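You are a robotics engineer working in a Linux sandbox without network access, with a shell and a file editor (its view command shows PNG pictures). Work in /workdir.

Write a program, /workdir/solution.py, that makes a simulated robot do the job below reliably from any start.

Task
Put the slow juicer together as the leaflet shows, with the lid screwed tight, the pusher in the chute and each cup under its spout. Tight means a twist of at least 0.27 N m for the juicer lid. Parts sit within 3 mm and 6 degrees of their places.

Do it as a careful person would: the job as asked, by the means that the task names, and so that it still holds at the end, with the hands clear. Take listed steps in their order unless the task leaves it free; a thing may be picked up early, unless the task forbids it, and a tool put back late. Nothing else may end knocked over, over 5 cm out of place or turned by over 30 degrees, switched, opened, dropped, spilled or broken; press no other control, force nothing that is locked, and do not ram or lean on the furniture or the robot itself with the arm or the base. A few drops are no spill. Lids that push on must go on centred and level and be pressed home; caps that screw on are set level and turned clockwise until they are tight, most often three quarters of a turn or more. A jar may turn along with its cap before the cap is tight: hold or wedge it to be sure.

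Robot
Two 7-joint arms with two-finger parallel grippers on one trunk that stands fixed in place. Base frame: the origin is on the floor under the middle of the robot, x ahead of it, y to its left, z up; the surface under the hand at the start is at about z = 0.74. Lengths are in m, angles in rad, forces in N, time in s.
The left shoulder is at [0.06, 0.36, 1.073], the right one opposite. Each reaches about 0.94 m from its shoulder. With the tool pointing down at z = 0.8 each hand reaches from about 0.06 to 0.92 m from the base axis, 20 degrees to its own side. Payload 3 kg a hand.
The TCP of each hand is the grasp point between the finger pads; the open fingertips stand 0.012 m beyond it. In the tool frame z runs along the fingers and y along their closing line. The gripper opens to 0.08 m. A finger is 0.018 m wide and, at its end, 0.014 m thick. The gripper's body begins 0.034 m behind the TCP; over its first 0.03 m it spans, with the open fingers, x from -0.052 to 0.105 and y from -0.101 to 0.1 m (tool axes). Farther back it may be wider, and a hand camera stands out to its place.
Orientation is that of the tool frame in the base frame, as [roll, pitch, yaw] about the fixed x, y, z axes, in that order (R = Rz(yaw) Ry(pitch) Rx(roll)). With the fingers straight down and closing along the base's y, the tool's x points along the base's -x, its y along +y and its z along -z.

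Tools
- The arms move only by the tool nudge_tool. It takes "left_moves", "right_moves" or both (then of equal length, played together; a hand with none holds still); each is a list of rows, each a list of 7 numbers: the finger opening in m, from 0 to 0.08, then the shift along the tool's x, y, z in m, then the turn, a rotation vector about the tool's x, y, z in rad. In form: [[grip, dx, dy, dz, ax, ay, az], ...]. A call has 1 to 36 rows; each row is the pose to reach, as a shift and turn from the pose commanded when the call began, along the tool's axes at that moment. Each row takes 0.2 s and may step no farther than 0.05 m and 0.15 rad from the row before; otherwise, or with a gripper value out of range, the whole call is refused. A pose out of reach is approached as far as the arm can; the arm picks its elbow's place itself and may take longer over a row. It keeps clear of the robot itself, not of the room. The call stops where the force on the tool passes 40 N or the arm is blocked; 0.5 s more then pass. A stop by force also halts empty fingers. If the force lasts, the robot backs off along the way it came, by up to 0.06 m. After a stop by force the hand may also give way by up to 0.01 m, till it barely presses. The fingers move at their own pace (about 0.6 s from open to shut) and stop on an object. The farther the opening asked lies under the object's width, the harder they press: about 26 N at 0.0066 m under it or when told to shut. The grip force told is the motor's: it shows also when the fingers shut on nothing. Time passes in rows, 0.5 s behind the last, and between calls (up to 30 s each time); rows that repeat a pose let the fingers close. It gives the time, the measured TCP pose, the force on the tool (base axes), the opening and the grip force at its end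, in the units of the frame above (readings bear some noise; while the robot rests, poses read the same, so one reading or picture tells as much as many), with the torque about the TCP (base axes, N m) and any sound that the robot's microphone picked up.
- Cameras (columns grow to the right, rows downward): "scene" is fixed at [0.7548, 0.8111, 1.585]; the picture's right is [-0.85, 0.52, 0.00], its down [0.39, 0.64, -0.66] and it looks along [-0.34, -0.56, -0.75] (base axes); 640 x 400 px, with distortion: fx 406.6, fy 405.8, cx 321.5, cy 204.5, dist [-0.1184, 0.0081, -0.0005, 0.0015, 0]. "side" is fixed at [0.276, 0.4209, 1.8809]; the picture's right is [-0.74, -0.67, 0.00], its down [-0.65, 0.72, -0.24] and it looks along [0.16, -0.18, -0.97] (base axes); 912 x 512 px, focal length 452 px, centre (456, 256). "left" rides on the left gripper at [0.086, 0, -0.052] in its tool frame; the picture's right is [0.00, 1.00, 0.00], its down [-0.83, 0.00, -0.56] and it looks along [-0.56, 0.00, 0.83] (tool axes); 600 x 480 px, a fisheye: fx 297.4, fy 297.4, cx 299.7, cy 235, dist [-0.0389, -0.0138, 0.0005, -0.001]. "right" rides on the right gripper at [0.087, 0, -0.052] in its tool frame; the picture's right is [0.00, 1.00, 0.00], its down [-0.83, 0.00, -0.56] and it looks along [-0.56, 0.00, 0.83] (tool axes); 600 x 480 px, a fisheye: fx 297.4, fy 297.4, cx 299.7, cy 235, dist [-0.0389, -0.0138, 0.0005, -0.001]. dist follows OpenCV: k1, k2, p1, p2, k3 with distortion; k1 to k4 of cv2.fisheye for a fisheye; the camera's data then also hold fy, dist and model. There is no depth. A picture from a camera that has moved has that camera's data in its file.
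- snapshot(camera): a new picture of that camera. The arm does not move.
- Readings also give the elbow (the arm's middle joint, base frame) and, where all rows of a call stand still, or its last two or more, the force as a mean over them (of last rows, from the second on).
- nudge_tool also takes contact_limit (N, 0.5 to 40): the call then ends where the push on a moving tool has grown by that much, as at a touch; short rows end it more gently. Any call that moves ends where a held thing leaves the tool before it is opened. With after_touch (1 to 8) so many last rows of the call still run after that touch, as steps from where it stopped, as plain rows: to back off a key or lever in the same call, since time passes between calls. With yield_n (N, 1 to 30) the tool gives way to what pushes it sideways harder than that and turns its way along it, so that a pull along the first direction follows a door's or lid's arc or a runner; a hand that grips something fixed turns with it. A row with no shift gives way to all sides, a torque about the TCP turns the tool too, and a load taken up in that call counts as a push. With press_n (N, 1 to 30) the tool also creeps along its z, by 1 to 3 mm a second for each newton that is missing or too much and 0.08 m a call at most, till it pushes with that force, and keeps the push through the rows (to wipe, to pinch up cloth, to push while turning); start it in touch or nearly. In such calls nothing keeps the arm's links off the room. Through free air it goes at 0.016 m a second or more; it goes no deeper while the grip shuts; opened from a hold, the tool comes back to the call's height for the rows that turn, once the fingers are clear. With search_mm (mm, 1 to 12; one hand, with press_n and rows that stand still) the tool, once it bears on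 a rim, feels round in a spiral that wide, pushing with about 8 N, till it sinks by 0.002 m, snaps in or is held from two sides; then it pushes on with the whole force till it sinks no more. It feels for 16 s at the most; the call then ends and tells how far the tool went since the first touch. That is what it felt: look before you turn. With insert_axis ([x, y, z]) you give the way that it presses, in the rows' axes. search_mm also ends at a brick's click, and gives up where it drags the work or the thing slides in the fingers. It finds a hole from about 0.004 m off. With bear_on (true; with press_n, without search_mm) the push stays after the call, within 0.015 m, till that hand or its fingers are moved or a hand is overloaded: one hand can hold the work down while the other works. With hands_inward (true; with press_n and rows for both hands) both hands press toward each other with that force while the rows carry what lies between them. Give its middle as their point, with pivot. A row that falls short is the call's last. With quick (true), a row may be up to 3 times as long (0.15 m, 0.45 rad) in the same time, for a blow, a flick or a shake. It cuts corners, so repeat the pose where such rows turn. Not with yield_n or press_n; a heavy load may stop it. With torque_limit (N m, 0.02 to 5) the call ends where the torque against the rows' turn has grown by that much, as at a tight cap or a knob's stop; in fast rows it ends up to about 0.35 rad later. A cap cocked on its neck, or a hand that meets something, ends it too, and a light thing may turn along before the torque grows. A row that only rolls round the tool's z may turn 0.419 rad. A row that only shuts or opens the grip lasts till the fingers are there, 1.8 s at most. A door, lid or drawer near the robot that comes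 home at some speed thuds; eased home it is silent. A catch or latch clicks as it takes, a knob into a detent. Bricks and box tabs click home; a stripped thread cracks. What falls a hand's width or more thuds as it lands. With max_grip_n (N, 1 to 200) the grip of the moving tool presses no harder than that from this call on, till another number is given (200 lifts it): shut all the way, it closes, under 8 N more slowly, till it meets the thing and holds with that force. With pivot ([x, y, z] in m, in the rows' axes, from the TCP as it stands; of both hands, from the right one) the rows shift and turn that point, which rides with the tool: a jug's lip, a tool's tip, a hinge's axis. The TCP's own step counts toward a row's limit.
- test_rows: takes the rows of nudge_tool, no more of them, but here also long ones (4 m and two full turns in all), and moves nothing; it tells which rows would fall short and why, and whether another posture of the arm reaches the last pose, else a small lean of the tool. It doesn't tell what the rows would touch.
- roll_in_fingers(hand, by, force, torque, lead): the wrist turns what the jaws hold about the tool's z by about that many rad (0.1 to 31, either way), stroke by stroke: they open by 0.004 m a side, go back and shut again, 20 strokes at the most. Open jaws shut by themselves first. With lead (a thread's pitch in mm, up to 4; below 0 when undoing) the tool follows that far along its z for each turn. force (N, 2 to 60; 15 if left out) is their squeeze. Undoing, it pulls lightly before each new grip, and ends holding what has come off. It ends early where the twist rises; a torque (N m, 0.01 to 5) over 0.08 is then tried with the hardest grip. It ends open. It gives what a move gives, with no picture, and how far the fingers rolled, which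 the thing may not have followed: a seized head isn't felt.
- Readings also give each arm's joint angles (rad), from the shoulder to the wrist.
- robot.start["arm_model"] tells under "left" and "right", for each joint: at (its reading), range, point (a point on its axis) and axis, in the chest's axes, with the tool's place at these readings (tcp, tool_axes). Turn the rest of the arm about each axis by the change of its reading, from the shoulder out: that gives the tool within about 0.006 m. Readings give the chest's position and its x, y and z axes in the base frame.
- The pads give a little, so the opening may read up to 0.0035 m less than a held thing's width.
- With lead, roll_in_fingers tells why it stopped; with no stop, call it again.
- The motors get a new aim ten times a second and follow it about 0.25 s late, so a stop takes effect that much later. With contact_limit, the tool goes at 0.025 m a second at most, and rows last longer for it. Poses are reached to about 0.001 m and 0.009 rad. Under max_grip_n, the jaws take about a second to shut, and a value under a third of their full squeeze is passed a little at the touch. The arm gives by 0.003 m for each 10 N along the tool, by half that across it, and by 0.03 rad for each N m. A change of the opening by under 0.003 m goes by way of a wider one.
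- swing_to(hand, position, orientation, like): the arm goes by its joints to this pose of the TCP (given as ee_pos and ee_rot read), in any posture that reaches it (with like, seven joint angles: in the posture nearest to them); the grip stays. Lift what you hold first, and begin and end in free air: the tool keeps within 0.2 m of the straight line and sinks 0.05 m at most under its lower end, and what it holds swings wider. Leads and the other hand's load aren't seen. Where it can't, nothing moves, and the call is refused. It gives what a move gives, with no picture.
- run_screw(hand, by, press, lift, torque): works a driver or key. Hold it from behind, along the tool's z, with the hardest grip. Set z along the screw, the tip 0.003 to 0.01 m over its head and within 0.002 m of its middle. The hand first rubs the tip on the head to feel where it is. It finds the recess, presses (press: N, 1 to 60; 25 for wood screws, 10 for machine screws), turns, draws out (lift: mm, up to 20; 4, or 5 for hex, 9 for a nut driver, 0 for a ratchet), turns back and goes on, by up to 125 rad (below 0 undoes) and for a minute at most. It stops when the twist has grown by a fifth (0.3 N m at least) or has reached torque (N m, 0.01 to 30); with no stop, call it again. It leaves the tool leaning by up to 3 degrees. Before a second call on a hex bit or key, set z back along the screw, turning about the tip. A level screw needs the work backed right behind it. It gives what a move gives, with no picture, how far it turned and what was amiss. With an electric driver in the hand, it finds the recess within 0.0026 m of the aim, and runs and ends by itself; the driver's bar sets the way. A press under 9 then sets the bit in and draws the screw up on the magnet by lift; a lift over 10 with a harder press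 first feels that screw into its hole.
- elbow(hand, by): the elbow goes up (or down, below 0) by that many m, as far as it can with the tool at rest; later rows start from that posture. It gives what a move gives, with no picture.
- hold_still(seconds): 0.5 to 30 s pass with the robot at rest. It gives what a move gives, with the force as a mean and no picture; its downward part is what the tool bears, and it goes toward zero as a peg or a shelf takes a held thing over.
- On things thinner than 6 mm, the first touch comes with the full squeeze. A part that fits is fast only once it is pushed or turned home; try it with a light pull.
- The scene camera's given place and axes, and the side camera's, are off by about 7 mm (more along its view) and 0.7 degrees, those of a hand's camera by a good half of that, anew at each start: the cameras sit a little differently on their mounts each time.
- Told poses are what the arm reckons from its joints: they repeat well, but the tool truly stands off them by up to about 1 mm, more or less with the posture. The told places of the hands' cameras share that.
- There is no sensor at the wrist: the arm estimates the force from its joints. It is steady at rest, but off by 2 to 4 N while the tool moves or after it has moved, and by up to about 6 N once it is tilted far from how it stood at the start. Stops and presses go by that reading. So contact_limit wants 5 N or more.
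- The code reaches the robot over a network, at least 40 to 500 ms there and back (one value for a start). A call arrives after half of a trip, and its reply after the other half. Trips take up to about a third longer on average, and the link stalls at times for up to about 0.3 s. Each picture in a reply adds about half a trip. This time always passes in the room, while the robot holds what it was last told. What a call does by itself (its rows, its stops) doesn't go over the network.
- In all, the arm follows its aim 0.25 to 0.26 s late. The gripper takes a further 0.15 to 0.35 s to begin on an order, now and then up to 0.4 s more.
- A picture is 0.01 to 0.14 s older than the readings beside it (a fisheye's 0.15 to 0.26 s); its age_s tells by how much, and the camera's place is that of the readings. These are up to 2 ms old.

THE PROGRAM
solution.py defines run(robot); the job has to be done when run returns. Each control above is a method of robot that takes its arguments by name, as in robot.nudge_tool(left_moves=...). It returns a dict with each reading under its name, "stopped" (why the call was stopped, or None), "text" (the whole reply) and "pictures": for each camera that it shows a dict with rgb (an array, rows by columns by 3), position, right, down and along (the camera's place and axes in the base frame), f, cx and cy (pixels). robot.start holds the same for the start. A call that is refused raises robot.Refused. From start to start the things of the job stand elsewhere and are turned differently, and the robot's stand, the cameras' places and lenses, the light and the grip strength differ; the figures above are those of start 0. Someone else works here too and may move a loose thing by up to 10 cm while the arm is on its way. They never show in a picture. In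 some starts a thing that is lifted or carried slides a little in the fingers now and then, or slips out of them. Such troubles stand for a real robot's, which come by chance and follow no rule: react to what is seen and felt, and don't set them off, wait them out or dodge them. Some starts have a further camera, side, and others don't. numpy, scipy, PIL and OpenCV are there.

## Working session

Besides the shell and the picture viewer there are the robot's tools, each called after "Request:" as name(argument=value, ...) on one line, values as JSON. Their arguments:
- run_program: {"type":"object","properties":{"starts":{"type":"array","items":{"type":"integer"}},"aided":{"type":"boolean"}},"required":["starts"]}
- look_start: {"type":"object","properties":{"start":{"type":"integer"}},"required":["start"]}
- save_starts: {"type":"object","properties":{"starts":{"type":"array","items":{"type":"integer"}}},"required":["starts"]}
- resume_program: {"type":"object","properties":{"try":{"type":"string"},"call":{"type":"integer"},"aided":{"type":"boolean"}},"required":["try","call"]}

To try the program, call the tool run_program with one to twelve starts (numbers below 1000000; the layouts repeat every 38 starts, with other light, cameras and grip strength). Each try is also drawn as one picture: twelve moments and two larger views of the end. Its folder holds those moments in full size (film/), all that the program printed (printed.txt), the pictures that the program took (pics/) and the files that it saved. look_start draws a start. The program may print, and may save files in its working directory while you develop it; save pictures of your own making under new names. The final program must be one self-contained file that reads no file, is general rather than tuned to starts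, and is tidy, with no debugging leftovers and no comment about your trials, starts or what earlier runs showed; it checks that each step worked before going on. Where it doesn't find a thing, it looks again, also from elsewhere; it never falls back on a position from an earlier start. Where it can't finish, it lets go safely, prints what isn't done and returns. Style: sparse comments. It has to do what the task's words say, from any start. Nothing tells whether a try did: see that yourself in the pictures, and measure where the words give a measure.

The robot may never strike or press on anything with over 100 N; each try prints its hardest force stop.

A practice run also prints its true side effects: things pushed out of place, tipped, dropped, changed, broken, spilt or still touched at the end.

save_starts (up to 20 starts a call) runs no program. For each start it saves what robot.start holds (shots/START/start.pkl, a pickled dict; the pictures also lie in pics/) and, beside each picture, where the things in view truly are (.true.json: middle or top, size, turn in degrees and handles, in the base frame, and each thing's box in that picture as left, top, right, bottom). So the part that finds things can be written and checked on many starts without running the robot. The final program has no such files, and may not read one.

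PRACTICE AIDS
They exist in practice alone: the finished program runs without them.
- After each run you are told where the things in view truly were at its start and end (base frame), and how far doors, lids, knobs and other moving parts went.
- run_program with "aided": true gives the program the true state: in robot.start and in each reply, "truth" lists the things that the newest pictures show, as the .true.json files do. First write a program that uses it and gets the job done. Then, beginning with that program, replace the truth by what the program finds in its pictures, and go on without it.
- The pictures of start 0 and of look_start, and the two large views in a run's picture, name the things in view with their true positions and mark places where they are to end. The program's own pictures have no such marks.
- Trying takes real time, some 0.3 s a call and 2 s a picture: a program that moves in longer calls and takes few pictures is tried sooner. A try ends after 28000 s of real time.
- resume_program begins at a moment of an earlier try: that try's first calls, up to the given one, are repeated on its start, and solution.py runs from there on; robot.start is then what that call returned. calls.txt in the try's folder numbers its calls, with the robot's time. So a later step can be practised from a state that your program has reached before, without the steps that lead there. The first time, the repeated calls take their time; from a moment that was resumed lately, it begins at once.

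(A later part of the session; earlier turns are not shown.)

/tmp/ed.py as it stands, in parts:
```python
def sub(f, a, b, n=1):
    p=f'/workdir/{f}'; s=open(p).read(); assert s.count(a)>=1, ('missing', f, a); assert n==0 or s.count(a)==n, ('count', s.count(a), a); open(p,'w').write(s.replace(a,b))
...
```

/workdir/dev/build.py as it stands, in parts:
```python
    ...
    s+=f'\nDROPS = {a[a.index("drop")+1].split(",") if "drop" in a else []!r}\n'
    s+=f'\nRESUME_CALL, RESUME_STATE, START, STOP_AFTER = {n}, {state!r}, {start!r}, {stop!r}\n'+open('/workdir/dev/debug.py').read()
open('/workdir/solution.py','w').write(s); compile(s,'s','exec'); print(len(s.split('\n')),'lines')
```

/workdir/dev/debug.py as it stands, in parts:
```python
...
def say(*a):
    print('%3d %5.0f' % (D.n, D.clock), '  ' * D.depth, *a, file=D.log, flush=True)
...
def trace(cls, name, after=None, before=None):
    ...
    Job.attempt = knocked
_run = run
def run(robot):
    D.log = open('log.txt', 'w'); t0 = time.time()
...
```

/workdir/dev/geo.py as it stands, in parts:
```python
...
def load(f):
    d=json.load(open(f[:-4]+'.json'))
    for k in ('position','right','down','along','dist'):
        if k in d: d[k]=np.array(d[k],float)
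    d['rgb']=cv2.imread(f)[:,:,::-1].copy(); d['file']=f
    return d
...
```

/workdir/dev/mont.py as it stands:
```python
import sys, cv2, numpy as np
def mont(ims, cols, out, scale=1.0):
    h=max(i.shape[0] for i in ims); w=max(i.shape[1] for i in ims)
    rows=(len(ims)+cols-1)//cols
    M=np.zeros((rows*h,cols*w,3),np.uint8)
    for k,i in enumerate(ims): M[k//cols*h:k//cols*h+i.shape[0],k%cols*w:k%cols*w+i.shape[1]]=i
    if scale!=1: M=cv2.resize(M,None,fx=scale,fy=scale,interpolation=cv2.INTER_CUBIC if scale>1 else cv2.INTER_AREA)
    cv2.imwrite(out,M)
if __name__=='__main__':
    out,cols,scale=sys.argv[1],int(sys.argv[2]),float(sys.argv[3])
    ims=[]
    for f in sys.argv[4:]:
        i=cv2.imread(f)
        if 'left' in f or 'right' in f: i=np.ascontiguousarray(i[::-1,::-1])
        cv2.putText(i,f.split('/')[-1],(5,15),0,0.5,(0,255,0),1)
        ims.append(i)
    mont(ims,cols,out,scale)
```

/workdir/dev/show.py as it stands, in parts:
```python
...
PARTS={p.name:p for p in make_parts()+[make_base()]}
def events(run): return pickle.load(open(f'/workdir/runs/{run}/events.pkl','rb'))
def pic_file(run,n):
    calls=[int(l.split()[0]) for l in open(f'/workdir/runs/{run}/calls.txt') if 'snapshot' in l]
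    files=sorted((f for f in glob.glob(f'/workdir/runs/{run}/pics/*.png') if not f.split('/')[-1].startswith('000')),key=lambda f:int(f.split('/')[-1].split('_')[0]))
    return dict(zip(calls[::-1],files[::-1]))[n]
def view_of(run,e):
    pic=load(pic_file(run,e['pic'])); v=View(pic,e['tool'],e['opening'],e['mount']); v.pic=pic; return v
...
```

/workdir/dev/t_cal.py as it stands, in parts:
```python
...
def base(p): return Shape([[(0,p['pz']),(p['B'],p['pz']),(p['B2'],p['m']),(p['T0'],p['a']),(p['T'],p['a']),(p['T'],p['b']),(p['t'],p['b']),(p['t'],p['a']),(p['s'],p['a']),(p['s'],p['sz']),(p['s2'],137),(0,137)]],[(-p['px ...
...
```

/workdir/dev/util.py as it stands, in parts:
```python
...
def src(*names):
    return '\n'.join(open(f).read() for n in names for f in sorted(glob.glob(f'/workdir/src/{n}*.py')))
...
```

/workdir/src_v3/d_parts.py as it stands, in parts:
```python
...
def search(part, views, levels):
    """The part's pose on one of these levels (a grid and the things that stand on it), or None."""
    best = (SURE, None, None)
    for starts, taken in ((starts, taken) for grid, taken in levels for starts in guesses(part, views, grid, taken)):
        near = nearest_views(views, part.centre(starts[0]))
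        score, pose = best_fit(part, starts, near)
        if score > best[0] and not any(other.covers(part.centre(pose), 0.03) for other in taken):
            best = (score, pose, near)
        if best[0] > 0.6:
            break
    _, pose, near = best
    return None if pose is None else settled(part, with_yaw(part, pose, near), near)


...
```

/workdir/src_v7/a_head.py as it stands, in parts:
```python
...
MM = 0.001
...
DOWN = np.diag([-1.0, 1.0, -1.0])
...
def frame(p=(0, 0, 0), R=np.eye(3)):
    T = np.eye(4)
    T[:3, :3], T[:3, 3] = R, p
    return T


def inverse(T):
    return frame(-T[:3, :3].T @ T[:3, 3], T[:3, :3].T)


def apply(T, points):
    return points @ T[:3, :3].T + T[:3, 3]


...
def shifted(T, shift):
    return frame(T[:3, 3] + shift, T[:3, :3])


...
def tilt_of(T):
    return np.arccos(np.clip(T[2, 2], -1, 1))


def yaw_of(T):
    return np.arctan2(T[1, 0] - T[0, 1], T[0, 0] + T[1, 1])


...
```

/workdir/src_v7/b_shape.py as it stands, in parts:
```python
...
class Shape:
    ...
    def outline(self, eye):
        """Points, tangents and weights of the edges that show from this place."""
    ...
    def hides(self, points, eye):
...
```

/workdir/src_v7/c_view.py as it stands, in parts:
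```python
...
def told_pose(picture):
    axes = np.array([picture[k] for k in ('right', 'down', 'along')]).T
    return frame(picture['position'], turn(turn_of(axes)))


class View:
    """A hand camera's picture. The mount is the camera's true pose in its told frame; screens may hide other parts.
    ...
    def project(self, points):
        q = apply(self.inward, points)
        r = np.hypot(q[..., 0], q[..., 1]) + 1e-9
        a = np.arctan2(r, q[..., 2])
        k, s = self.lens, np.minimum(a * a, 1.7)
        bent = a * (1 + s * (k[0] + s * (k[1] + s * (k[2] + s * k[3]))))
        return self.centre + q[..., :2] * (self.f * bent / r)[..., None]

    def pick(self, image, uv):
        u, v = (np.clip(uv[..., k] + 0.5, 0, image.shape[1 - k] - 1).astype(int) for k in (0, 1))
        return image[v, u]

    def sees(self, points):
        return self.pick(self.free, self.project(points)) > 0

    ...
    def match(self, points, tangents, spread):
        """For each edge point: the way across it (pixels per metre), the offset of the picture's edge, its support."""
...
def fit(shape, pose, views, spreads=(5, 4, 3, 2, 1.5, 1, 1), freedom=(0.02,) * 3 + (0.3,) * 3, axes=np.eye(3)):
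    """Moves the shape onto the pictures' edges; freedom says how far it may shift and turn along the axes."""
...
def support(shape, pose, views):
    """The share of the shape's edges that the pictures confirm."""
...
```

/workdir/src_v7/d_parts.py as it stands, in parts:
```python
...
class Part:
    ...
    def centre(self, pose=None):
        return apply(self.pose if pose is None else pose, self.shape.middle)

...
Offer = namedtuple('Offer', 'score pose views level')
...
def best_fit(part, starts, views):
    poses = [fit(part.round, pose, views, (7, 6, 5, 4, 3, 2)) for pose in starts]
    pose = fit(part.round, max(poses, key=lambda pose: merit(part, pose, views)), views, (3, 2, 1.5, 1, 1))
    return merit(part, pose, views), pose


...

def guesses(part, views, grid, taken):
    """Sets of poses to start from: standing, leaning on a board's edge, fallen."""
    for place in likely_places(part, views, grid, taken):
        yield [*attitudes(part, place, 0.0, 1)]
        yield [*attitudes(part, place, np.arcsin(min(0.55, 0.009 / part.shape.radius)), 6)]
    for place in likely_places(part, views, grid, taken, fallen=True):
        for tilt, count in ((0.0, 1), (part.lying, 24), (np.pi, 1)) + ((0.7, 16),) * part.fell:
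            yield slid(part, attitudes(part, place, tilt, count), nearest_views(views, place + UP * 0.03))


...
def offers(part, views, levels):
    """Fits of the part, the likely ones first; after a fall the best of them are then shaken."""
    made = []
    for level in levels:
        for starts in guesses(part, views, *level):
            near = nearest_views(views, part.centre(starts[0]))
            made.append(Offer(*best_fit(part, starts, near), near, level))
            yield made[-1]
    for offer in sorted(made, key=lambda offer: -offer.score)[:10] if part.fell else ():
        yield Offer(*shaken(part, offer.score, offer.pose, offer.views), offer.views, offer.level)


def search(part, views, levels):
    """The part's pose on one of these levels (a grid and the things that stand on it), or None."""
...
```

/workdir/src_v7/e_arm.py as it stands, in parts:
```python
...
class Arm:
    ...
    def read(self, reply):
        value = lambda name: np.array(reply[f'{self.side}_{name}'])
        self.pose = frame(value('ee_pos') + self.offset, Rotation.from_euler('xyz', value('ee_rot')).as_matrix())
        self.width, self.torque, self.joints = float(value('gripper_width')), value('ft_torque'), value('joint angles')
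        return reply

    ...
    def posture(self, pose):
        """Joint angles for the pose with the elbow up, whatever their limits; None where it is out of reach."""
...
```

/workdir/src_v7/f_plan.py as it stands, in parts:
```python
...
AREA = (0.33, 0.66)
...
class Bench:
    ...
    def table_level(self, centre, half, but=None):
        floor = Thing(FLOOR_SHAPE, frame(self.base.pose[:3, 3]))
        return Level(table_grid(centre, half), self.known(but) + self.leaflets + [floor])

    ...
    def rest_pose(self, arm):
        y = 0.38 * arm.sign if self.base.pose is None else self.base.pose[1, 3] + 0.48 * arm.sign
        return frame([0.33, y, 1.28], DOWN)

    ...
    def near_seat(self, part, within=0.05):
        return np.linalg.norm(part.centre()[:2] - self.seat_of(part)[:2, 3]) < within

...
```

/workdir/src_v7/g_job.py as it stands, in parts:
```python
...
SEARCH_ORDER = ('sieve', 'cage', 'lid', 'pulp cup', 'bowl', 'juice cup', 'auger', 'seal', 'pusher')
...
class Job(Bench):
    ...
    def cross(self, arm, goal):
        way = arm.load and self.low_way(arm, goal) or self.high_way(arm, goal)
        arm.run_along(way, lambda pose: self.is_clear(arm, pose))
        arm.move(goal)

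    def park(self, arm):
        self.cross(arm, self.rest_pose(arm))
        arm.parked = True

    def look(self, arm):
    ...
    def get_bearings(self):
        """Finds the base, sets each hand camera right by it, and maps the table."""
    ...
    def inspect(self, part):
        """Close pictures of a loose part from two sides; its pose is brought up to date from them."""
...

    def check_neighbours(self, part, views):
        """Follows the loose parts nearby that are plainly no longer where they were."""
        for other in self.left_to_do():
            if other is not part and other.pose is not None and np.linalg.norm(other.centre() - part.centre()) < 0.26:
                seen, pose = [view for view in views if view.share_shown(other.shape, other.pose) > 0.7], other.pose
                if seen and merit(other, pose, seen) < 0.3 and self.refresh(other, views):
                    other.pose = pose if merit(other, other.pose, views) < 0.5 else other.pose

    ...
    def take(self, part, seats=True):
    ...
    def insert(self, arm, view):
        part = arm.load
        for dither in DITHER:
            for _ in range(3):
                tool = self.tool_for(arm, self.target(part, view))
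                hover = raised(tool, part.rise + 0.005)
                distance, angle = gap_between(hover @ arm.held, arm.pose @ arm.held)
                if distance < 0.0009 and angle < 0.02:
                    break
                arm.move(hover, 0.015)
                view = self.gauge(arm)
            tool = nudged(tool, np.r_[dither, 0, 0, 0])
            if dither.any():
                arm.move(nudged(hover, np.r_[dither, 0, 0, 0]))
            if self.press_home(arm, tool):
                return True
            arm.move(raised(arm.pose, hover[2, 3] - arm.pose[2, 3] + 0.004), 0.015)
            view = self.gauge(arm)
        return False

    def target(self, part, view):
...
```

View /workdir/runs/035_start31/film.png

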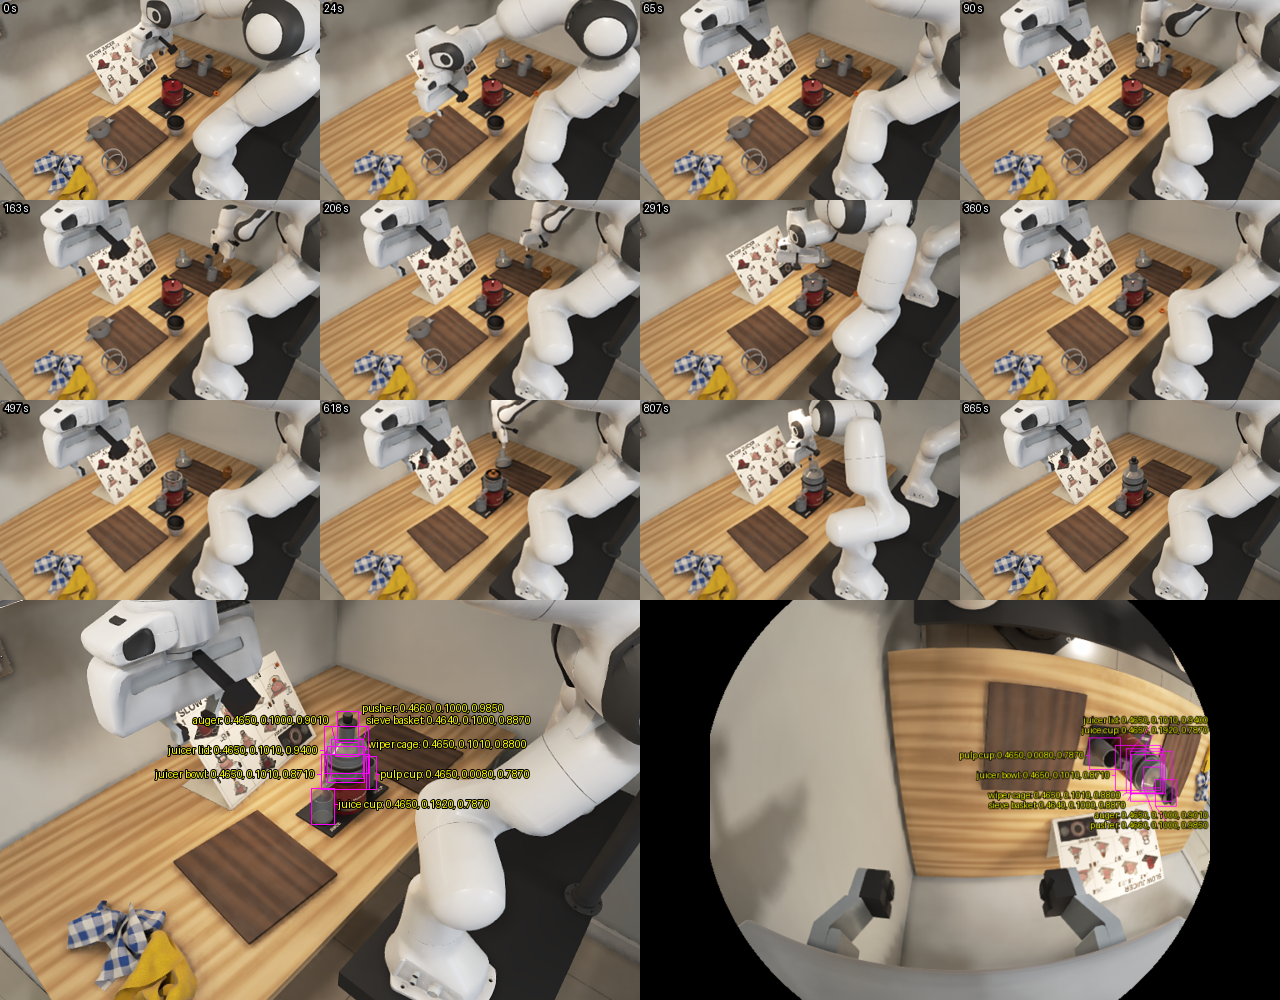

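```bash
cd /workdir/dev && cat > replay.py <<'EOF'
"""offline get_bearings on a run's saved pictures"""
from util import *
exec(src('d','e','f','g'))
import os
class Fake:
    class Refused(Exception): pass
    def __init__(s): s.start=pickle.load(open('/workdir/shots/0/start.pkl','rb'))
def files_of(run):
    return sorted((f for f in glob.glob(f'/workdir/runs/{run}/pics/*.png') if not f.split('/')[-1].startswith('000')),key=lambda f:int(f.split('/')[-1].split('_')[0]))
def view_from(job,f):
    pic=load(f); arm=job.arms['right' in os.path.basename(f)]
    v=View(pic,told_pose(pic)@inverse(arm.camera),0.08,arm.mount,list(job.named.values())); v.pic=pic; return v
def bearings(run,search=True):
    job=Job(Fake()); it=iter(files_of(run)); job.shots=[]
    def look_at(arms,*a,**k):
        job.shots.append(view_from(job,next(it))); return job.shots[-1]
    job.look_at=look_at
    fm=job.find_missing
    def keep(views):
        job.views=views
        if search: fm(views)
    job.find_missing=keep
    job.get_bearings(); job.find_missing=fm
    return job,it
if __name__=='__main__':
    job,it=bearings(sys.argv[1],False)
    for name in SEARCH_ORDER:
        part=job.named[name]; lv=[job.table_level(job.base.pose[:2,3]+[0.04,0],AREA)]
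        if 'cup' in name:
            for o in offers(part,job.views,lv):
                if o.score>0.2: print('   ',name,'%.2f'%o.score,'sup %.2f'%support(part.round,o.pose,o.views),part.centre(o.pose),'t%.0f'%np.degrees(tilt_of(o.pose)))
        part.pose=search(part,job.views,lv); print(name,None if part.pose is None else part.centre())
EOF
time python3 replay.py 035_start35
```

```text
sieve [0.514 0.262 0.789]
cage [0.401 0.391 0.782]
lid [ 0.609 -0.203  0.804]
    pulp cup 0.31 sup 0.69 [ 0.425 -0.354  0.79 ] t0
    pulp cup 0.31 sup 0.69 [ 0.425 -0.354  0.79 ] t0
    pulp cup 0.55 sup 0.61 [ 0.649 -0.403  0.784] t14
    pulp cup 0.56 sup 0.61 [ 0.649 -0.403  0.784] t14
    pulp cup 0.21 sup 0.28 [ 0.311 -0.423  0.776] t19
    pulp cup 0.21 sup 0.28 [ 0.308 -0.421  0.769] t17
    pulp cup 0.37 sup 0.44 [ 0.751 -0.086  0.802] t37
    pulp cup 0.20 sup 0.20 [0.584 0.62  0.787] t30
    pulp cup 0.22 sup 0.22 [0.59  0.624 0.782] t35
    pulp cup 0.21 sup 0.21 [ 0.377 -0.627  0.759] t85
    pulp cup 0.31 sup 0.69 [ 0.425 -0.354  0.79 ] t0
    pulp cup 0.26 sup 0.26 [ 0.426 -0.365  0.784] t103
    pulp cup 0.74 sup 0.74 [ 0.425 -0.354  0.791] t180
    pulp cup 0.20 sup 0.20 [ 0.383 -0.626  0.76 ] t89
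    pulp cup 0.24 sup 0.24 [ 0.531 -0.627  0.759] t91
    pulp cup 0.29 sup 0.29 [0.652 0.431 0.756] t99
    pulp cup 0.24 sup 0.24 [ 0.531 -0.627  0.759] t91
pulp cup [ 0.425 -0.354  0.791]
bowl [0.635 0.425 0.777]
    juice cup 0.55 sup 0.55 [ 0.65  -0.404  0.784] t15
    juice cup 0.55 sup 0.55 [ 0.65  -0.404  0.784] t16
    juice cup 0.27 sup 0.27 [0.58  0.658 0.773] t20
    juice cup 0.29 sup 0.29 [0.585 0.664 0.765] t30
    juice cup 0.55 sup 0.55 [ 0.65  -0.404  0.784] t16
    juice cup 0.28 sup 0.28 [ 0.648 -0.402  0.786] t103
    juice cup 0.58 sup 0.58 [ 0.65  -0.404  0.784] t165
    juice cup 0.22 sup 0.22 [ 0.531 -0.627  0.759] t91
    juice cup 0.55 sup 0.55 [ 0.65  -0.404  0.784] t16
    juice cup 0.29 sup 0.29 [ 0.648 -0.402  0.785] t75
    juice cup 0.58 sup 0.58 [ 0.65  -0.404  0.784] t165
    juice cup 0.26 sup 0.26 [ 0.304 -0.507  0.751] t81
    juice cup 0.34 sup 0.34 [0.308 0.455 0.77 ] t92
    juice cup 0.27 sup 0.27 [0.31  0.213 0.774] t14
    juice cup 0.36 sup 0.37 [0.362 0.235 0.71 ] t76
    juice cup 0.26 sup 0.26 [0.312 0.215 0.782] t165
    juice cup 0.21 sup 0.21 [0.74  0.719 0.769] t16
    juice cup 0.29 sup 0.29 [0.722 0.706 0.754] t116
    juice cup 0.28 sup 0.28 [0.731 0.702 0.779] t170
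juice cup [ 0.65  -0.404  0.784]
auger [ 0.546 -0.426  0.782]
seal [ 0.798 -0.374  0.745]
pusher [ 0.334 -0.153  0.774]
real	1m23.589s
user	1m24.003s
sys	0m0.338s
```

```bash
cd /workdir/dev && cat > t_first.py <<'EOF'
import glob,re,os,numpy as np
from collections import Counter
n=0; tilts={}
for f in sorted(glob.glob('/workdir/runs/*/log.txt')):
    run=f.split('/')[-2]
    if int(run[:3])<19: continue
    L=open(f).read().split('\n'); k=[i for i,l in enumerate(L) if '=====' in l]
    if not k: continue
    head=L[:k[0]]; n+=len(head)>8
    for l in head:
        m=re.match(r'\s*\d+\s+\d+\s+(juice cup|pulp cup|bowl|seal|cage|sieve|auger|lid|pusher) (.*)',l)
        if not m: continue
        if m[2].startswith('None'): print(run,m[1],'None'); continue
        t=float(re.search(r' t([\d.]+)',m[2])[1]); e=re.search(r'err\[(.*?)\] true t(\S+)',m[2])
        tilts.setdefault(m[1],Counter())[int(round(t/45))*45]+=1
        if e:
            d=np.linalg.norm([float(x) for x in e[1].split()])
            if d>20 or abs(t-float(e[2]))>30: print(run,m[1],m[2])
print(n); print(tilts)
EOF
python3 t_first.py
```

```text
019_start42 pusher None
019_start45 seal None
020_start54 pusher None
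025_start86 seal p[ 276.2 -289.8   14.9] t151.3 y176 | err[-1.  0. -0.] true t27 y56.0
026_start97 auger None
92
{'juice cup': Counter({0: 90}), 'pulp cup': Counter({0: 90}), 'bowl': Counter({0: 90}), 'seal': Counter({0: 77, 45: 10, 135: 2}), 'cage': Counter({0: 90}), 'sieve': Counter({0: 86, 90: 4}), 'auger': Counter({0: 65, 90: 24}), 'lid': Counter({0: 90}), 'pusher': Counter({0: 77, 90: 11})}
```

```bash
cd /workdir && cat /tmp/ed.py | head -20; python3 - <<'EOF'
exec(open('/tmp/ed.py').read())
sub('src/d_parts.py','''            made.append(Offer(*best_fit(part, starts, near), near, level))
''','''            score, pose = best_fit(part, starts, near)
            unlikely = part.is_cup and not part.fell and tilt_of(pose) > 2.4
            made.append(Offer(score * (0.7 if unlikely else 1.0), pose, near, level))
''')
sub('src/d_parts.py','''def guesses(part, views, grid, taken):''','''def gloom(opaque, pose, views):
    """How dark a standing cup is inside, against the table and against its own outside."""
    inside, outside = [-0.5], [0.0]
    for view in views:
        eye = apply(inverse(pose), view.place)
        around = np.arctan2(eye[1], eye[0]) + np.linspace(-0.7, 0.7, 7)
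        for shades, r, heights in ((inside, -24.4, (50, 58, 66)), (outside, 27.5, (30, 45, 60))):
            points = np.array([[r * np.cos(a), r * np.sin(a), z] for a in around for z in heights]) * MM
            points = apply(pose, points[~opaque.hides(points, eye)])
            shades.extend(view.pick(view.tone, view.project(points[view.sees(points)]))[:, 0])
    return np.median(outside) - 2 * np.median(inside)


def guesses(part, views, grid, taken):''')
sub('src/g_job.py','''    def check_neighbours(self, part, views):''','''    def tell_cups_apart(self, views):
        """The cups share one outline. Where the juice cup looks dark inside, the other one is compared with it."""
        juice, pulp = self.parts[:2]
        first = gloom(pulp.shape, juice.pose, views)
        if first > 0.7 and tilt_of(juice.pose) < 0.5 and not self.near_seat(juice) and pulp not in self.seated:
            juice.pose, pulp.pose = pulp.pose, juice.pose
            views = self.inspect(juice)
            if (gloom(pulp.shape, juice.pose, views) if tilt_of(juice.pose) < 0.5 else 1.0) > first:
                juice.pose, pulp.pose = pulp.pose, juice.pose

    def check_neighbours(self, part, views):''')
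sub('src/g_job.py','''                return True
        plan = self.take(part)
''','''                return True
        if part.name == 'juice cup':
            self.tell_cups_apart(views)
        plan = self.take(part)
''')
EOF
cd dev && cat > t_ident3.py <<'EOF'
from show import *
import os
from multiprocessing import Pool
def one(run):
    out=[]
    try: ev=[e for e in events(run) if e['kind']=='inspect' and 'cup' in e['name']]
    except Exception: return out
    for a,b in zip(ev[::2],ev[1::2]):
        if tilt_of(a['pose'])>0.5: continue
        try: V=[view_of(run,e) for e in (a,b)]
        except Exception: continue
        out.append((run,a['pic'],a['name'],gloom(PARTS['pulp cup'].shape,a['pose'],V)))
    return out
if __name__=='__main__':
    runs=[os.path.basename(d) for d in sorted(glob.glob('/workdir/runs/0*')) if int(os.path.basename(d)[:3])>=12]
    with Pool(2) as P: R=sum(P.map(one,runs),[])
    for n in ('juice cup','pulp cup'):
        v=np.sort([r[3] for r in R if r[2]==n]); print(n,len(v),v[:6],np.median(v),v[-6:])
    from replay import *
    job,it=bearings('035_start35'); print([p.centre() for p in job.parts[:2]])
    F=list(it)
    for fs in (F[:2],F[8:10]):
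        V=[view_from(job,f) for f in fs]
        for p in job.parts[:2]:
            if V[0].sees(p.centre()) and np.linalg.norm(V[0].place-p.centre())<0.25:
                pose=fit(p.shape,p.pose,V); print(fs[0][-14:],p.name,gloom(job.parts[1].shape,pose,V))
EOF
python3 t_ident3.py
```

```text
def sub(f, a, b, n=1):
    p=f'/workdir/{f}'; s=open(p).read(); assert s.count(a)>=1, ('missing', f, a); assert n==0 or s.count(a)==n, ('count', s.count(a), a); open(p,'w').write(s.replace(a,b))
def between(f, a, b, new):
    p=f'/workdir/{f}'; s=open(p).read(); i=s.index(a); j=s.index(b,i) if b else len(s); open(p,'w').write(s[:i]+new+s[j:])
juice cup 223 [-0.373 -0.337 -0.312 -0.311 -0.278 -0.257] 0.013564109802246094 [0.566 0.584 0.613 0.616 0.627 0.754]
pulp cup 174 [1.23  1.263 1.343 1.345 1.363 1.372] 1.9761321544647217 [2.549 2.553 2.559 2.574 2.812 2.82 ]
[array([ 0.425, -0.354,  0.79 ]), array([ 0.649, -0.403,  0.784])]
```

```bash
cd /workdir && python3 - <<'EOF'
exec(open('/tmp/ed.py').read())
sub('dev/build.py','''    s+=f'\\nDROPS =''','''    s+=f'\\nSWAP = {"swap" in a}\\n'
    s+=f'\\nDROPS =''')
sub('dev/debug.py','''_run = run
''','''_gloom = gloom
def gloom(*a):
    g = _gloom(*a); say('gloom %.2f' % g); return g
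if SWAP:
    def swapped(r, job):
        if job.base.pose[0, 3] > 0.5:
            a, b = job.parts[:2]; a.pose, b.pose = b.pose, a.pose; say('SWAPPED')
    trace(Job, 'get_bearings', swapped)
_run = run
''')
EOF
python3 dev/build.py swap
```

```text
1851 lines
```

Request:
run_program(starts=[31,35], aided=true)

```text
start 31: the program ran to its end; ended at 753 s after 423 calls; force stops 0; side effects: none; picture: runs/036_start31/film.png
truly, at the start (base frame, m): juice cup middle [0.47, -0.207, 0.79], turned 147.0 degrees; pulp cup middle [0.487, -0.306, 0.79], turned -155.0 degrees; juicer bowl middle [0.586, 0.498, 0.777], turned -88.0 degrees; shaft seal middle [0.306, -0.105, 0.75], turned -70.0 degrees; wiper cage middle [0.386, 0.576, 0.78], turned 9.0 degrees; sieve basket middle [0.316, 0.263, 0.778], turned -82.0 degrees; auger middle [0.339, -0.284, 0.793], turned -117.0 degrees; pusher middle [0.586, 0.016, 0.774], turned 138.0 degrees; juicer lid middle [0.632, -0.219, 0.802], turned -177.0 degrees; slow juicer base middle [0.465, 0.1, 0.808], turned -90.0 degrees; roller board middle [0.875, -0.195, 1.435], turned -90.0 degrees; short shaft roller middle [0.839, -0.097, 1.436], turned -90.0 degrees; juicer basket board middle [0.476, 0.427, 0.745], turned -95.0 degrees; juicer lid board middle [0.467, -0.192, 0.745], turned -91.0 degrees; slow juicer leaflet middle [0.795, 0.135, 0.873], turned -82.0 degrees
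truly, at the end (base frame, m): juice cup middle [0.465, 0.192, 0.787], turned -64.0 degrees; pulp cup middle [0.465, 0.008, 0.787], turned -111.0 degrees; juicer bowl middle [0.465, 0.1, 0.871], turned -91.0 degrees; shaft seal middle [0.465, 0.1, 0.854], turned -153.0 degrees; wiper cage middle [0.465, 0.099, 0.88], turned -91.0 degrees; sieve basket middle [0.464, 0.1, 0.887], turned -84.0 degrees; auger middle [0.465, 0.1, 0.901], turned -86.0 degrees; pusher middle [0.465, 0.1, 0.985], turned 78.0 degrees; juicer lid middle [0.465, 0.1, 0.94], turned 91.0 degrees
juice cup: the juice cup has moved
pusher: the right arm was held up: stopped in row 10 (right hand): the arm was blocked; the commanded pose is now the measured one

start 35: the program ran to its end; ended at 585 s after 344 calls; force stops 0; side effects: none; picture: runs/036_start35/film.png
truly, at the start (base frame, m): juice cup middle [0.427, -0.355, 0.79], turned 177.0 degrees; pulp cup middle [0.651, -0.403, 0.784], turned 79.0 degrees; juicer bowl middle [0.637, 0.425, 0.777], turned 149.0 degrees; shaft seal middle [0.8, -0.374, 0.745], turned 23.0 degrees; wiper cage middle [0.403, 0.392, 0.782], turned 110.0 degrees; sieve basket middle [0.516, 0.263, 0.789], turned -152.0 degrees; auger middle [0.548, -0.428, 0.782], turned 15.0 degrees; pusher middle [0.336, -0.154, 0.774], turned -153.0 degrees; juicer lid middle [0.61, -0.203, 0.804], turned 84.0 degrees; bearing block middle [0.845, 0.327, 1.419], turned -90.0 degrees; bearing block middle [0.887, 0.327, 1.419], turned -90.0 degrees; slow juicer base middle [0.565, 0.05, 0.808], turned -90.0 degrees; juicer basket board middle [0.551, 0.357, 0.745], turned -87.0 degrees; crank middle [0.901, 0.257, 1.458], turned -90.0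 degrees; slow juicer leaflet middle [0.879, 0.018, 0.873], turned -100.0 degrees; juicer lid board middle [0.517, -0.24, 0.745], turned -92.0 degrees
truly, at the end (base frame, m): juice cup middle [0.565, 0.143, 0.787], turned -58.0 degrees; pulp cup middle [0.566, -0.042, 0.787], turned 127.0 degrees; juicer bowl middle [0.565, 0.05, 0.871], turned -91.0 degrees; shaft seal middle [0.565, 0.05, 0.854], turned 69.0 degrees; wiper cage middle [0.565, 0.05, 0.88], turned 89.0 degrees; sieve basket middle [0.565, 0.049, 0.887], turned -174.0 degrees; auger middle [0.565, 0.05, 0.901], turned 33.0 degrees; pusher middle [0.565, 0.049, 0.985], turned -125.0 degrees; juicer lid middle [0.565, 0.05, 0.94], turned -17.0 degrees
```

```bash
cd /workdir && grep -n -A14 SWAPPED runs/036_start35/log.txt | cut -c1-200; echo; sed -n '/===== pusher/,$p' runs/036_start31/log.txt | cut -c1-220; grep -n "sheet" runs/036_start31/log.txt
```

```text
17: 58    75  SWAPPED
18- 58    75  ===== juice cup
19- 64   115    refresh juice cup True p[ 648.1 -413.2   82.2] t166.3 y7 | err[222. -49.  -6.] true t0 y177.0
20- 64   115    seen juice cup p[ 649.3 -394.2    5.6] t14.3 y-15 | err[222. -49.  -7.] true t0 y177.0 merit [0.52, 0.26]
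21- 64   115    gloom 1.92
22- 71   130    refresh juice cup True p[ 425.3 -354.7   11. ] t0.0 y18 | err[-2.  0. -0.] true t0 y177.0
23- 71   130    seen juice cup p[ 425.3 -354.7   11. ] t0.0 y18 | err[-2.  0. -0.] true t0 y177.0 merit [0.79, 0.76]
24- 71   130    gloom 0.23
25- 71   130    plan ('2.9', 'right', 'p[ 425. -355.   82.] lean10 y0', 'seat', 'p[564. 143.  79.] lean10 y126')
26- 77   140    took juice cup p[ 425.7 -354.5   10.9] t0.0 y18 pre 0.73 w 54.8 q [-0.12  0.1   0.13  2.71 -0.03  0.51  0.03]
27- 82   150    gauge p[563.2 179.4  25.5] t0.3 y144 | err[-1. -1.  0.] true t1 y-57.0 slid [-0.4  0.1  0.1] [7. 4. 9.] s0 0.75 max 0.75 k0 w 54.8
28- 82   150    target [563.8 143.3] base [563.9  50.3]
29- 84   152    gauge p[564.1 143.6  15. ] t0.4 y143 | err[-1. -0. -0.] true t1 y-58.0 slid [-0.6  0.   0.2] [ 8.  4. 11.] s0 0.75 max 0.76 k0 w 54.8
30- 84   152    target [563.7 142.6] base [563.7  49.6]
31- 86   154    gauge p[563.9 142.9  15.2] t0.2 y143 | err[-1. -0.  0.] true t0 y-58.0 slid [-0.6  0.1  0.2] [ 8.  4. 12.] s0 0.73 max 0.73 k0 w 54.8

372   662  ===== pusher
376   671    .  {} z505.3 F [-1.9, -0.6, 0.4] T [0.09, -0.16, -0.18] w 0.051 stopped in row 10 (right hand): the arm was blocked
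377   673    TROUBLE in inspect the right arm was held up: stopped in row 10 (right hand): the arm was blocked; the commanded pose is now the measured one sup 0.29
389   692    refresh pusher True p[585.2  16.6   0.1] t0.0 y6 | err[-1.  1.  0.] true t0 y138.0
389   692    seen pusher p[585.2  16.6   0.1] t0.0 y6 | err[-1.  1.  0.] true t0 y138.0 merit [0.71, 0.75]
389   692    plan ('0.3', 'right', 'p[585.  17.  63.] lean0 y150', 'seat', 'p[464.  99. 274.] lean0 y90')
401   718    took pusher p[585.8  16.6   0. ] t0.0 y6 pre 0.65 w 23.3 q [ 0.6   0.68  0.02  1.82 -0.02  0.65 -1.99]
405   729    gauge p[465.1 100.3 284.3] t0.7 y-54 | err[-0.  1. -1.] true t1 y78.0 slid [-1.2  0.3 -0.3] [ 6.  2. -2.] s0 0.64 max 0.64 k0 w 23.3
405   729    target [464.7 100.4] base [464.2  99.4]
407   731    gauge p[464.5  99.3 259.6] t0.7 y-54 | err[-1.  1. -0.] true t1 y78.0 slid [-1.3  0.3 -0.4] [ 8.  9. -2.] s0 0.63 max 0.63 k0 w 23.3
407   731    target [464.4 100.3] base [464.2  99.4]
409   732    gauge p[463.5 100.7 259.6] t0.4 y-54 | err[-1.  1. -0.] true t0 y78.0 slid [-1.2  0.3 -0.4] [ 7.  7. -1.] s0 0.62 max 0.62 k0 w 23.3
409   732    target [464.5 100.7] base [464.2  99.4]
411   734    gauge p[465.3 100.1 259.4] t0.2 y-54 | err[-1.  1. -1.] true t0 y78.0 slid [-1.3  0.4 -0.3] [ 8.  8. -1.] s0 0.62 max 0.62 k0 w 23.3
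412   738    .  {'contact_limit': 8} z272.9 F [-1.4, -0.8, 1.1] T [0.02, -0.14, 0.18] w 0.0233 stopped in row 15 (right hand): CONTACT
413   738    gaugeN p[464.7 100.5 210.5] t0.3 y-54 | err[-0.  1. -0.] true t0 y78.0 slid [-0.9  0.3 -0.8] [ 9.  9. -1.] s0 0.56 max 0.56 k0 w 23.3
413   738    pressed True proud -1.2
416   741    sits True p[464.9 100.1 210.6] t0.4 y-54 | err[-0.  0. -0.] true t0 y78.0 off seat [ 0.7  0.7 -0.7] s0 0.56 max 0.56 k0
423   753  END real 1195 cpu 92
12: 69    92  sheet p[474.7 427.6  -0. ] t0.0 y-5
13: 69    92  sheet p[ 466.  -192.2   -0.1] t0.0 y-1
14: 69    92  sheet p[699.4 120.3   0. ] t53.9 y8
```

```bash
cd /workdir/dev && cat calls.py; python3 - <<'EOF'
from util import *
C=pickle.load(open('/workdir/runs/036_start31/calls.pkl','rb'))
for n,name,k,r in C:
    if 366<=n<=401:
        side=k.get('hand') or ('left' if 'left_moves' in k else 'right')
        print(n,name,side,len(k.get(side+'_moves',[])),np.array(r[side+'_ee_pos']),np.array(r[side+'_ee_rot']),np.array(r[side+'_joint angles']).round(2),'elb',np.array(r[side+'_elbow']),np.array(r[side+'_ft_force']),(r['stopped'] or '')[:40])
print(r['left_ee_pos'],r['left_elbow'])
print(pickle.load(open('/workdir/shots/0/start.pkl','rb'))['arm_model']['right']['range'])
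EOF
```

```text
"""calls.py RUN from to"""
from util import *
run=sys.argv[1]; a,b=map(int,sys.argv[2:4])
for n,name,k,r in pickle.load(open(f'/workdir/runs/{run}/calls.pkl','rb')):
    if a<=n<=b:
        s=k.get('hand') or ('left' if 'left_moves' in k else 'right'); rows=k.get(s+'_moves',[])
        T=frame(r[s+'_ee_pos'],Rotation.from_euler('xyz',r[s+'_ee_rot']).as_matrix())
        print(n,name[:5],s[0],len(rows),np.round(rows[-1],3)[1:] if rows else np.round(k.get('like',k.get('by',0)),2),'p',np.round((T[:3,3]-[0,0,TABLE])*1000),'lean%.0f y%.0f'%(180-np.degrees(tilt_of(T)),np.degrees(yaw_of(T@frame(R=DOWN)))),'q',np.round(r[s+'_joint angles'],2),'el',np.round(r[s+'_elbow'],2),(r.get('stopped') or '')[:30])
366 nudge_tool right 2 [0.464 0.1   0.981] [-3.141  0.     2.491] [ 1.18  0.3  -0.35  1.93  0.13  0.93  1.42] elb [ 0.15  -0.216  1.352] [-2.6  0.2  3.2] 
367 nudge_tool right 2 [0.464 0.1   0.981] [3.141 0.    2.429] [ 1.18  0.3  -0.36  1.93  0.13  0.93  1.48] elb [ 0.15  -0.216  1.352] [-2.4  0.7  1.5] 
368 nudge_tool right 2 [0.464 0.1   0.982] [3.141 0.    2.37 ] [ 1.19  0.3  -0.36  1.93  0.13  0.93  1.53] elb [ 0.15  -0.215  1.352] [-3.1 -0.7  5. ] 
369 nudge_tool right 2 [0.464 0.1   0.981] [3.141 0.    2.313] [ 1.2   0.3  -0.37  1.93  0.13  0.93  1.59] elb [ 0.149 -0.215  1.352] [-1.9  0.6  3.3] 
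370 nudge_tool right 2 [0.464 0.1   0.981] [3.142 0.    2.314] [ 1.2   0.3  -0.37  1.93  0.13  0.93  1.59] elb [ 0.149 -0.215  1.352] [-0.4  0.2  1.3] 
371 nudge_tool right 6 [0.465 0.101 1.04 ] [-3.141  0.002  2.297] [ 1.2   0.24 -0.37  1.86  0.1   1.06  1.63] elb [ 0.142 -0.233  1.362] [-0.4 -2.1 -0.5] 
373 nudge_tool right 3 [0.477 0.072 1.052] [ 3.142 -0.007  2.335] [ 1.16  0.19 -0.39  1.9   0.09  1.07  1.55] elb [ 0.141 -0.25   1.369] [-1.5 -0.4  0.6] 
374 swing_to right 0 [0.477 0.072 1.052] [-3.14   0.     2.342] [0.8  0.18 0.   1.89 0.   1.07 1.6 ] elb [ 0.155 -0.262  1.37 ] [-2.  -1.  -0.2] 
375 nudge_tool right 11 [ 0.486 -0.186  1.16 ] [ 3.138 -0.002  2.718] [ 0.58 -0.32 -0.18  2.18 -0.05  1.28  0.86] elb [ 0.049 -0.384  1.399] [-1.2 -2.3  0.2] 
376 nudge_tool right 11 [ 0.387 -0.341  1.245] [-3.14   0.011  3.021] [ 0.52 -0.76 -0.3   2.27 -0.21  1.6   0.42] elb [-0.068 -0.462  1.356] [-1.9 -0.6  0.4] stopped in row 10 (right hand): the arm 
377 nudge_tool right 7 [ 0.472 -0.226  1.177] [-3.141 -0.005  2.787] [ 0.55 -0.41 -0.2   2.21 -0.08  1.34  0.74] elb [ 0.025 -0.4    1.395] [-2.2 -1.4  1. ] 
378 nudge_tool right 2 [ 0.468 -0.236  1.183] [ 3.14  -0.005  2.801] [ 0.54 -0.43 -0.21  2.22 -0.09  1.35  0.71] elb [ 0.018 -0.405  1.394] [-0.4 -0.9  1. ] 
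379 nudge_tool right 7 [ 0.414 -0.317  1.229] [3.14  0.002 2.967] [ 0.52 -0.66 -0.28  2.26 -0.18  1.53  0.48] elb [-0.044 -0.446  1.37 ] [-0.6 -0.7 -0.4] 
380 swing_to right 0 [ 0.415 -0.318  1.228] [-3.142  0.     2.965] [ 0.11 -0.63  0.    2.26  0.    1.51  0.29] elb [-0.058 -0.373  1.377] [-2.6 -2.1  0.7] 
381 nudge_tool right 7 [ 0.33  -0.381  1.28 ] [ 3.14  -0.003 -3.14 ] [ 0.12 -0.86 -0.11  2.26 -0.08  1.74  0.03] elb [-0.122 -0.391  1.342] [-0.7 -2.   0.2] 
382 nudge_tool right 2 [ 0.33  -0.381  1.28 ] [ 3.14  -0.003 -3.141] [ 0.12 -0.85 -0.11  2.25 -0.08  1.74  0.04] elb [-0.122 -0.391  1.343] [-1.2 -0.4  1.4] 
383 nudge_tool left 22 [0.587 0.015 0.901] [ 3.138 -0.25   1.96 ] [ 0.18  0.62  0.52  1.68 -0.46  1.17 -0.3 ] elb [0.291 0.276 1.288] [-0.9  0.8  0.2] 
384 swing_to left 0 [0.587 0.016 0.9  ] [-3.139 -0.248  1.964] [ 0.63  0.56 -0.02  1.7  -0.14  1.1  -0.49] elb [0.252 0.222 1.298] [ 0.  -0.2 -0.6] 
385 nudge_tool left 2 [0.587 0.016 0.899] [-3.142 -0.249  1.962] [ 0.63  0.56 -0.02  1.7  -0.14  1.1  -0.49] elb [0.252 0.222 1.298] [ 0.3 -0.2 -0.5] 
387 nudge_tool left 12 [0.586 0.017 0.9  ] [ 3.139 -0.246 -3.121] [ 0.64  0.55 -0.11  1.7   0.21  1.11  0.44] elb [0.255 0.226 1.299] [ 0.2  0.2 -0.3] 
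388 nudge_tool left 2 [0.586 0.015 0.899] [-3.138 -0.255 -3.126] [ 0.64  0.56 -0.11  1.7   0.22  1.11  0.44] elb [0.256 0.226 1.297] [-0.1  0.3 -0.7] 
390 nudge_tool left 3 [0.603 0.051 0.918] [-3.126 -0.243 -3.128] [ 0.59  0.52 -0.13  1.72  0.21  1.13  0.38] elb [0.254 0.242 1.308] [-0.5  0.9 -0.1] 
391 nudge_tool left 14 [0.588 0.381 1.09 ] [-3.068 -0.103  3.122] [ 0.26 -0.01 -0.32  2.01  0.06  1.25 -0.1 ] elb [0.139 0.366 1.39 ] [-0.9  1.8 -0.4] 
392 swing_to left 0 [0.589 0.382 1.089] [-3.07  -0.105  3.122] [ 0.26 -0.   -0.32  2.01  0.06  1.25 -0.1 ] elb [0.14  0.366 1.389] [-1.2  2.  -0.3] 
393 nudge_tool left 14 [0.329 0.578 1.279] [-3.142  0.002 -3.141] [-0.   -0.72 -0.42  2.12 -0.28  1.69 -0.36] elb [-0.093  0.394  1.36 ] [-0.1  0.6  0. ] 
394 swing_to left 0 [0.331 0.579 1.28 ] [-3.14   0.002 -3.138] [-0.66 -0.62 -0.01  2.12 -0.    1.64 -0.67] elb [-0.033  0.289  1.378] [-0.6  0.4  0.5] 
395 nudge_tool left 2 [0.331 0.579 1.28 ] [3.141 0.002 3.136] [-0.66 -0.62 -0.01  2.12 -0.01  1.64 -0.68] elb [-0.033  0.289  1.378] [-0.9  0.5  0.6] 
396 nudge_tool right 23 [0.588 0.015 0.891] [ 3.141 -0.005 -0.529] [ 0.62  0.51  0.    1.83 -0.01  0.79 -1.99] elb [ 0.245 -0.229  1.308] [-1.3 -1.8  0.8] 
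397 nudge_tool right 3 [0.586 0.016 0.853] [ 3.141 -0.005 -0.531] [ 0.61  0.58  0.01  1.84 -0.01  0.72 -1.98] elb [ 0.257 -0.22   1.293] [-2.3 -0.7  1.5] 
399 nudge_tool right 2 [0.586 0.016 0.838] [-3.138  0.003 -0.53 ] [ 0.6   0.61  0.02  1.84 -0.01  0.7  -1.99] elb [ 0.263 -0.218  1.286] [-0.2 -2.   0.4] 
400 nudge_tool right 3 [0.586 0.015 0.802] [ 3.138  0.005 -0.522] [ 0.6   0.68  0.02  1.82 -0.02  0.65 -1.99] elb [ 0.276 -0.211  1.267] [-2.8 -0.3  2.5] 
401 nudge_tool right 2 [0.586 0.015 0.802] [ 3.14   0.005 -0.525] [ 0.6   0.68  0.02  1.82 -0.02  0.65 -1.99] elb [ 0.276 -0.211  1.267] [-0.1 -1.4  0.4] 
[0.3312, 0.579, 1.2796] [-0.033, 0.2889, 1.378]
[[-2.86234, 2.86234], [-1.72788, 1.72788], [-2.86234, 2.86234], [0.10472, 3.03687], [-2.86234, 2.86234], [-0.57596, 3.12414], [-3.64774, 2.07694]]
```

```bash
cd /workdir/dev && cat > t_elbow.py <<'EOF'
from util import *
import re
rows=[]
for f in sorted(glob.glob('/workdir/runs/*/calls.pkl')):
    run=f.split('/')[-2]
    if int(run[:3])<int(sys.argv[1]): continue
    m=re.search(r'base p\[\s*(\S+)\s+(\S+)',open(f.replace('calls.pkl','log.txt')).read())
    if not m: continue
    by=float(m[2])/1000; C=pickle.load(open(f,'rb')); per=[]
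    for n,name,k,r in C:
        s=k.get('hand') or ('left' if 'left_moves' in k else 'right')
        e=np.array(r[s+'_elbow']); per.append((0.675-abs(e[1]-by),run,n,s,e,np.array(r[s+'_ee_pos']),np.round(r[s+'_joint angles'][:4],2),(r.get('stopped') or '')[:50]))
    rows+=sorted(per,key=lambda p:p[0])[:2]+[p for p in per if 'blocked' in p[-1]]
for p in sorted(rows,key=lambda p:p[0])[:int(sys.argv[2])]: print('%.3f'%p[0],*p[1:])
print('blocked:')
for p in rows:
    if 'blocked' in p[-1]: print('%.3f'%p[0],*p[1:-1])
EOF
python3 t_elbow.py 25 24
```

```text
0.118 036_start31 376 right [-0.068 -0.462  1.356] [ 0.387 -0.341  1.245] [ 0.52 -0.76 -0.3   2.27] stopped in row 10 (right hand): the arm was blocke
0.120 026_start98 103 left [-0.114  0.457  1.332] [0.33 0.38 1.28] [ 0.4  -0.9  -0.25  2.26] 
0.121 029_start121 162 left [-0.115  0.448  1.335] [0.33  0.381 1.281] [ 0.37 -0.89 -0.23  2.25] 
0.127 026_start98 281 left [-0.115  0.45   1.334] [0.33  0.379 1.279] [ 0.38 -0.89 -0.23  2.26] 
0.130 025_start83 168 left [-0.116  0.441  1.336] [0.33  0.382 1.281] [ 0.34 -0.88 -0.22  2.25] 
0.134 036_start31 379 right [-0.044 -0.446  1.37 ] [ 0.414 -0.317  1.229] [ 0.52 -0.66 -0.28  2.26] 
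0.136 026_start95 92 left [-0.119  0.435  1.336] [0.329 0.378 1.28 ] [ 0.31 -0.88 -0.2   2.26] 
0.144 029_start114 384 right [-0.117 -0.429  1.338] [ 0.331 -0.379  1.281] [ 0.29 -0.87 -0.19  2.25] 
0.147 026_start95 214 left [-0.12   0.424  1.338] [0.33 0.38 1.28] [ 0.26 -0.87 -0.18  2.26] 
0.148 033_start133 96 left [-0.118  0.424  1.339] [0.331 0.38  1.281] [ 0.27 -0.87 -0.18  2.25] 
0.148 026_start91 393 right [-0.118 -0.427  1.339] [ 0.33  -0.379  1.282] [ 0.28 -0.87 -0.18  2.25] 
0.151 033_start129 3 right [-0.121 -0.422  1.338] [ 0.329 -0.38   1.28 ] [ 0.26 -0.87 -0.18  2.26] 
0.151 029_start98 88 left [-0.12   0.425  1.338] [0.329 0.379 1.28 ] [ 0.27 -0.87 -0.18  2.26] 
0.156 029_start98 284 left [-0.119  0.421  1.339] [0.331 0.379 1.281] [ 0.26 -0.87 -0.18  2.25] 
0.159 032_start116 363 left [-0.122  0.409  1.34 ] [0.329 0.379 1.28 ] [ 0.2  -0.87 -0.14  2.26] 
0.159 032_start116 242 left [-0.121  0.409  1.34 ] [0.33  0.379 1.281] [ 0.2  -0.86 -0.14  2.25] 
0.160 033_start129 206 right [-0.122 -0.414  1.339] [ 0.329 -0.381  1.28 ] [ 0.22 -0.87 -0.16  2.26] 
0.161 029_start114 211 right [-0.119 -0.412  1.341] [ 0.331 -0.38   1.282] [ 0.22 -0.86 -0.15  2.25] 
0.161 025_start78 87 left [-0.12   0.412  1.34 ] [0.33  0.379 1.28 ] [ 0.22 -0.86 -0.15  2.25] 
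0.164 029_start116 87 left [-0.121  0.404  1.341] [0.33 0.38 1.28] [ 0.18 -0.86 -0.14  2.25] 
0.165 033_start133 160 left [-0.121  0.407  1.341] [0.33  0.38  1.281] [ 0.19 -0.86 -0.14  2.26] 
0.166 029_start116 88 left [-0.121  0.403  1.341] [0.33  0.378 1.28 ] [ 0.18 -0.86 -0.13  2.25] 
0.168 029_start120 335 right [-0.116 -0.46   1.329] [ 0.33 -0.43  1.28] [ 0.38 -0.91 -0.33  2.23] 
0.169 026_start91 314 right [-0.123 -0.406  1.34 ] [ 0.329 -0.379  1.279] [ 0.19 -0.87 -0.14  2.26] 
blocked:
```

```bash
cd /workdir && python3 - <<'EOF'
exec(open('/tmp/ed.py').read())
sub('src/g_job.py','''        self.cross(arm, self.rest_pose(arm))
        arm.parked = True
''','''        """The hand is drawn in last, or the elbow would swing out against the wall."""
        for shift in () if arm.parked else ([0.15, 0, -0.1], [0, 0, 0]):
            self.cross(arm, shifted(self.rest_pose(arm), shift))
        arm.parked = True
''')
EOF
cd dev; python3 pics.py 035_start31 393 402 427 450; python3 - <<'EOF'
from replay import *
from show import pic_file
job=Job(Fake())
for n in (402,427,450):
    f=pic_file('035_start31',n); arm=job.arms['right' in os.path.basename(f)]
    T=told_pose(load(f))@inverse(arm.camera); print(n,arm.side,T[:3,3],'lean %.0f yaw %.0f'%(180-np.degrees(tilt_of(T)),np.degrees(yaw_of(T@frame(R=DOWN)))),arm.posture(T))
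EOF
ls ../runs/035_start31/film
```

```text
402 right [0.586 0.017 0.853] lean 0 yaw 144 [ 0.625  0.576 -0.003  1.842 -0.007  0.72  -1.891]
427 right [0.585 0.016 0.853] lean 0 yaw -178 [ 0.623  0.577 -0.001  1.84  -0.003  0.723 -2.546]
450 left [0.593 0.011 0.853] lean 10 yaw 149 [ 0.578  0.631  0.001  1.706  0.004  0.983 -3.101]
00_0s.png
01_24s.png
02_65s.png
03_90s.png
04_163s.png
05_206s.png
06_291s.png
07_360s.png
08_497s.png
09_618s.png
10_807s.png
11_865s.png
```

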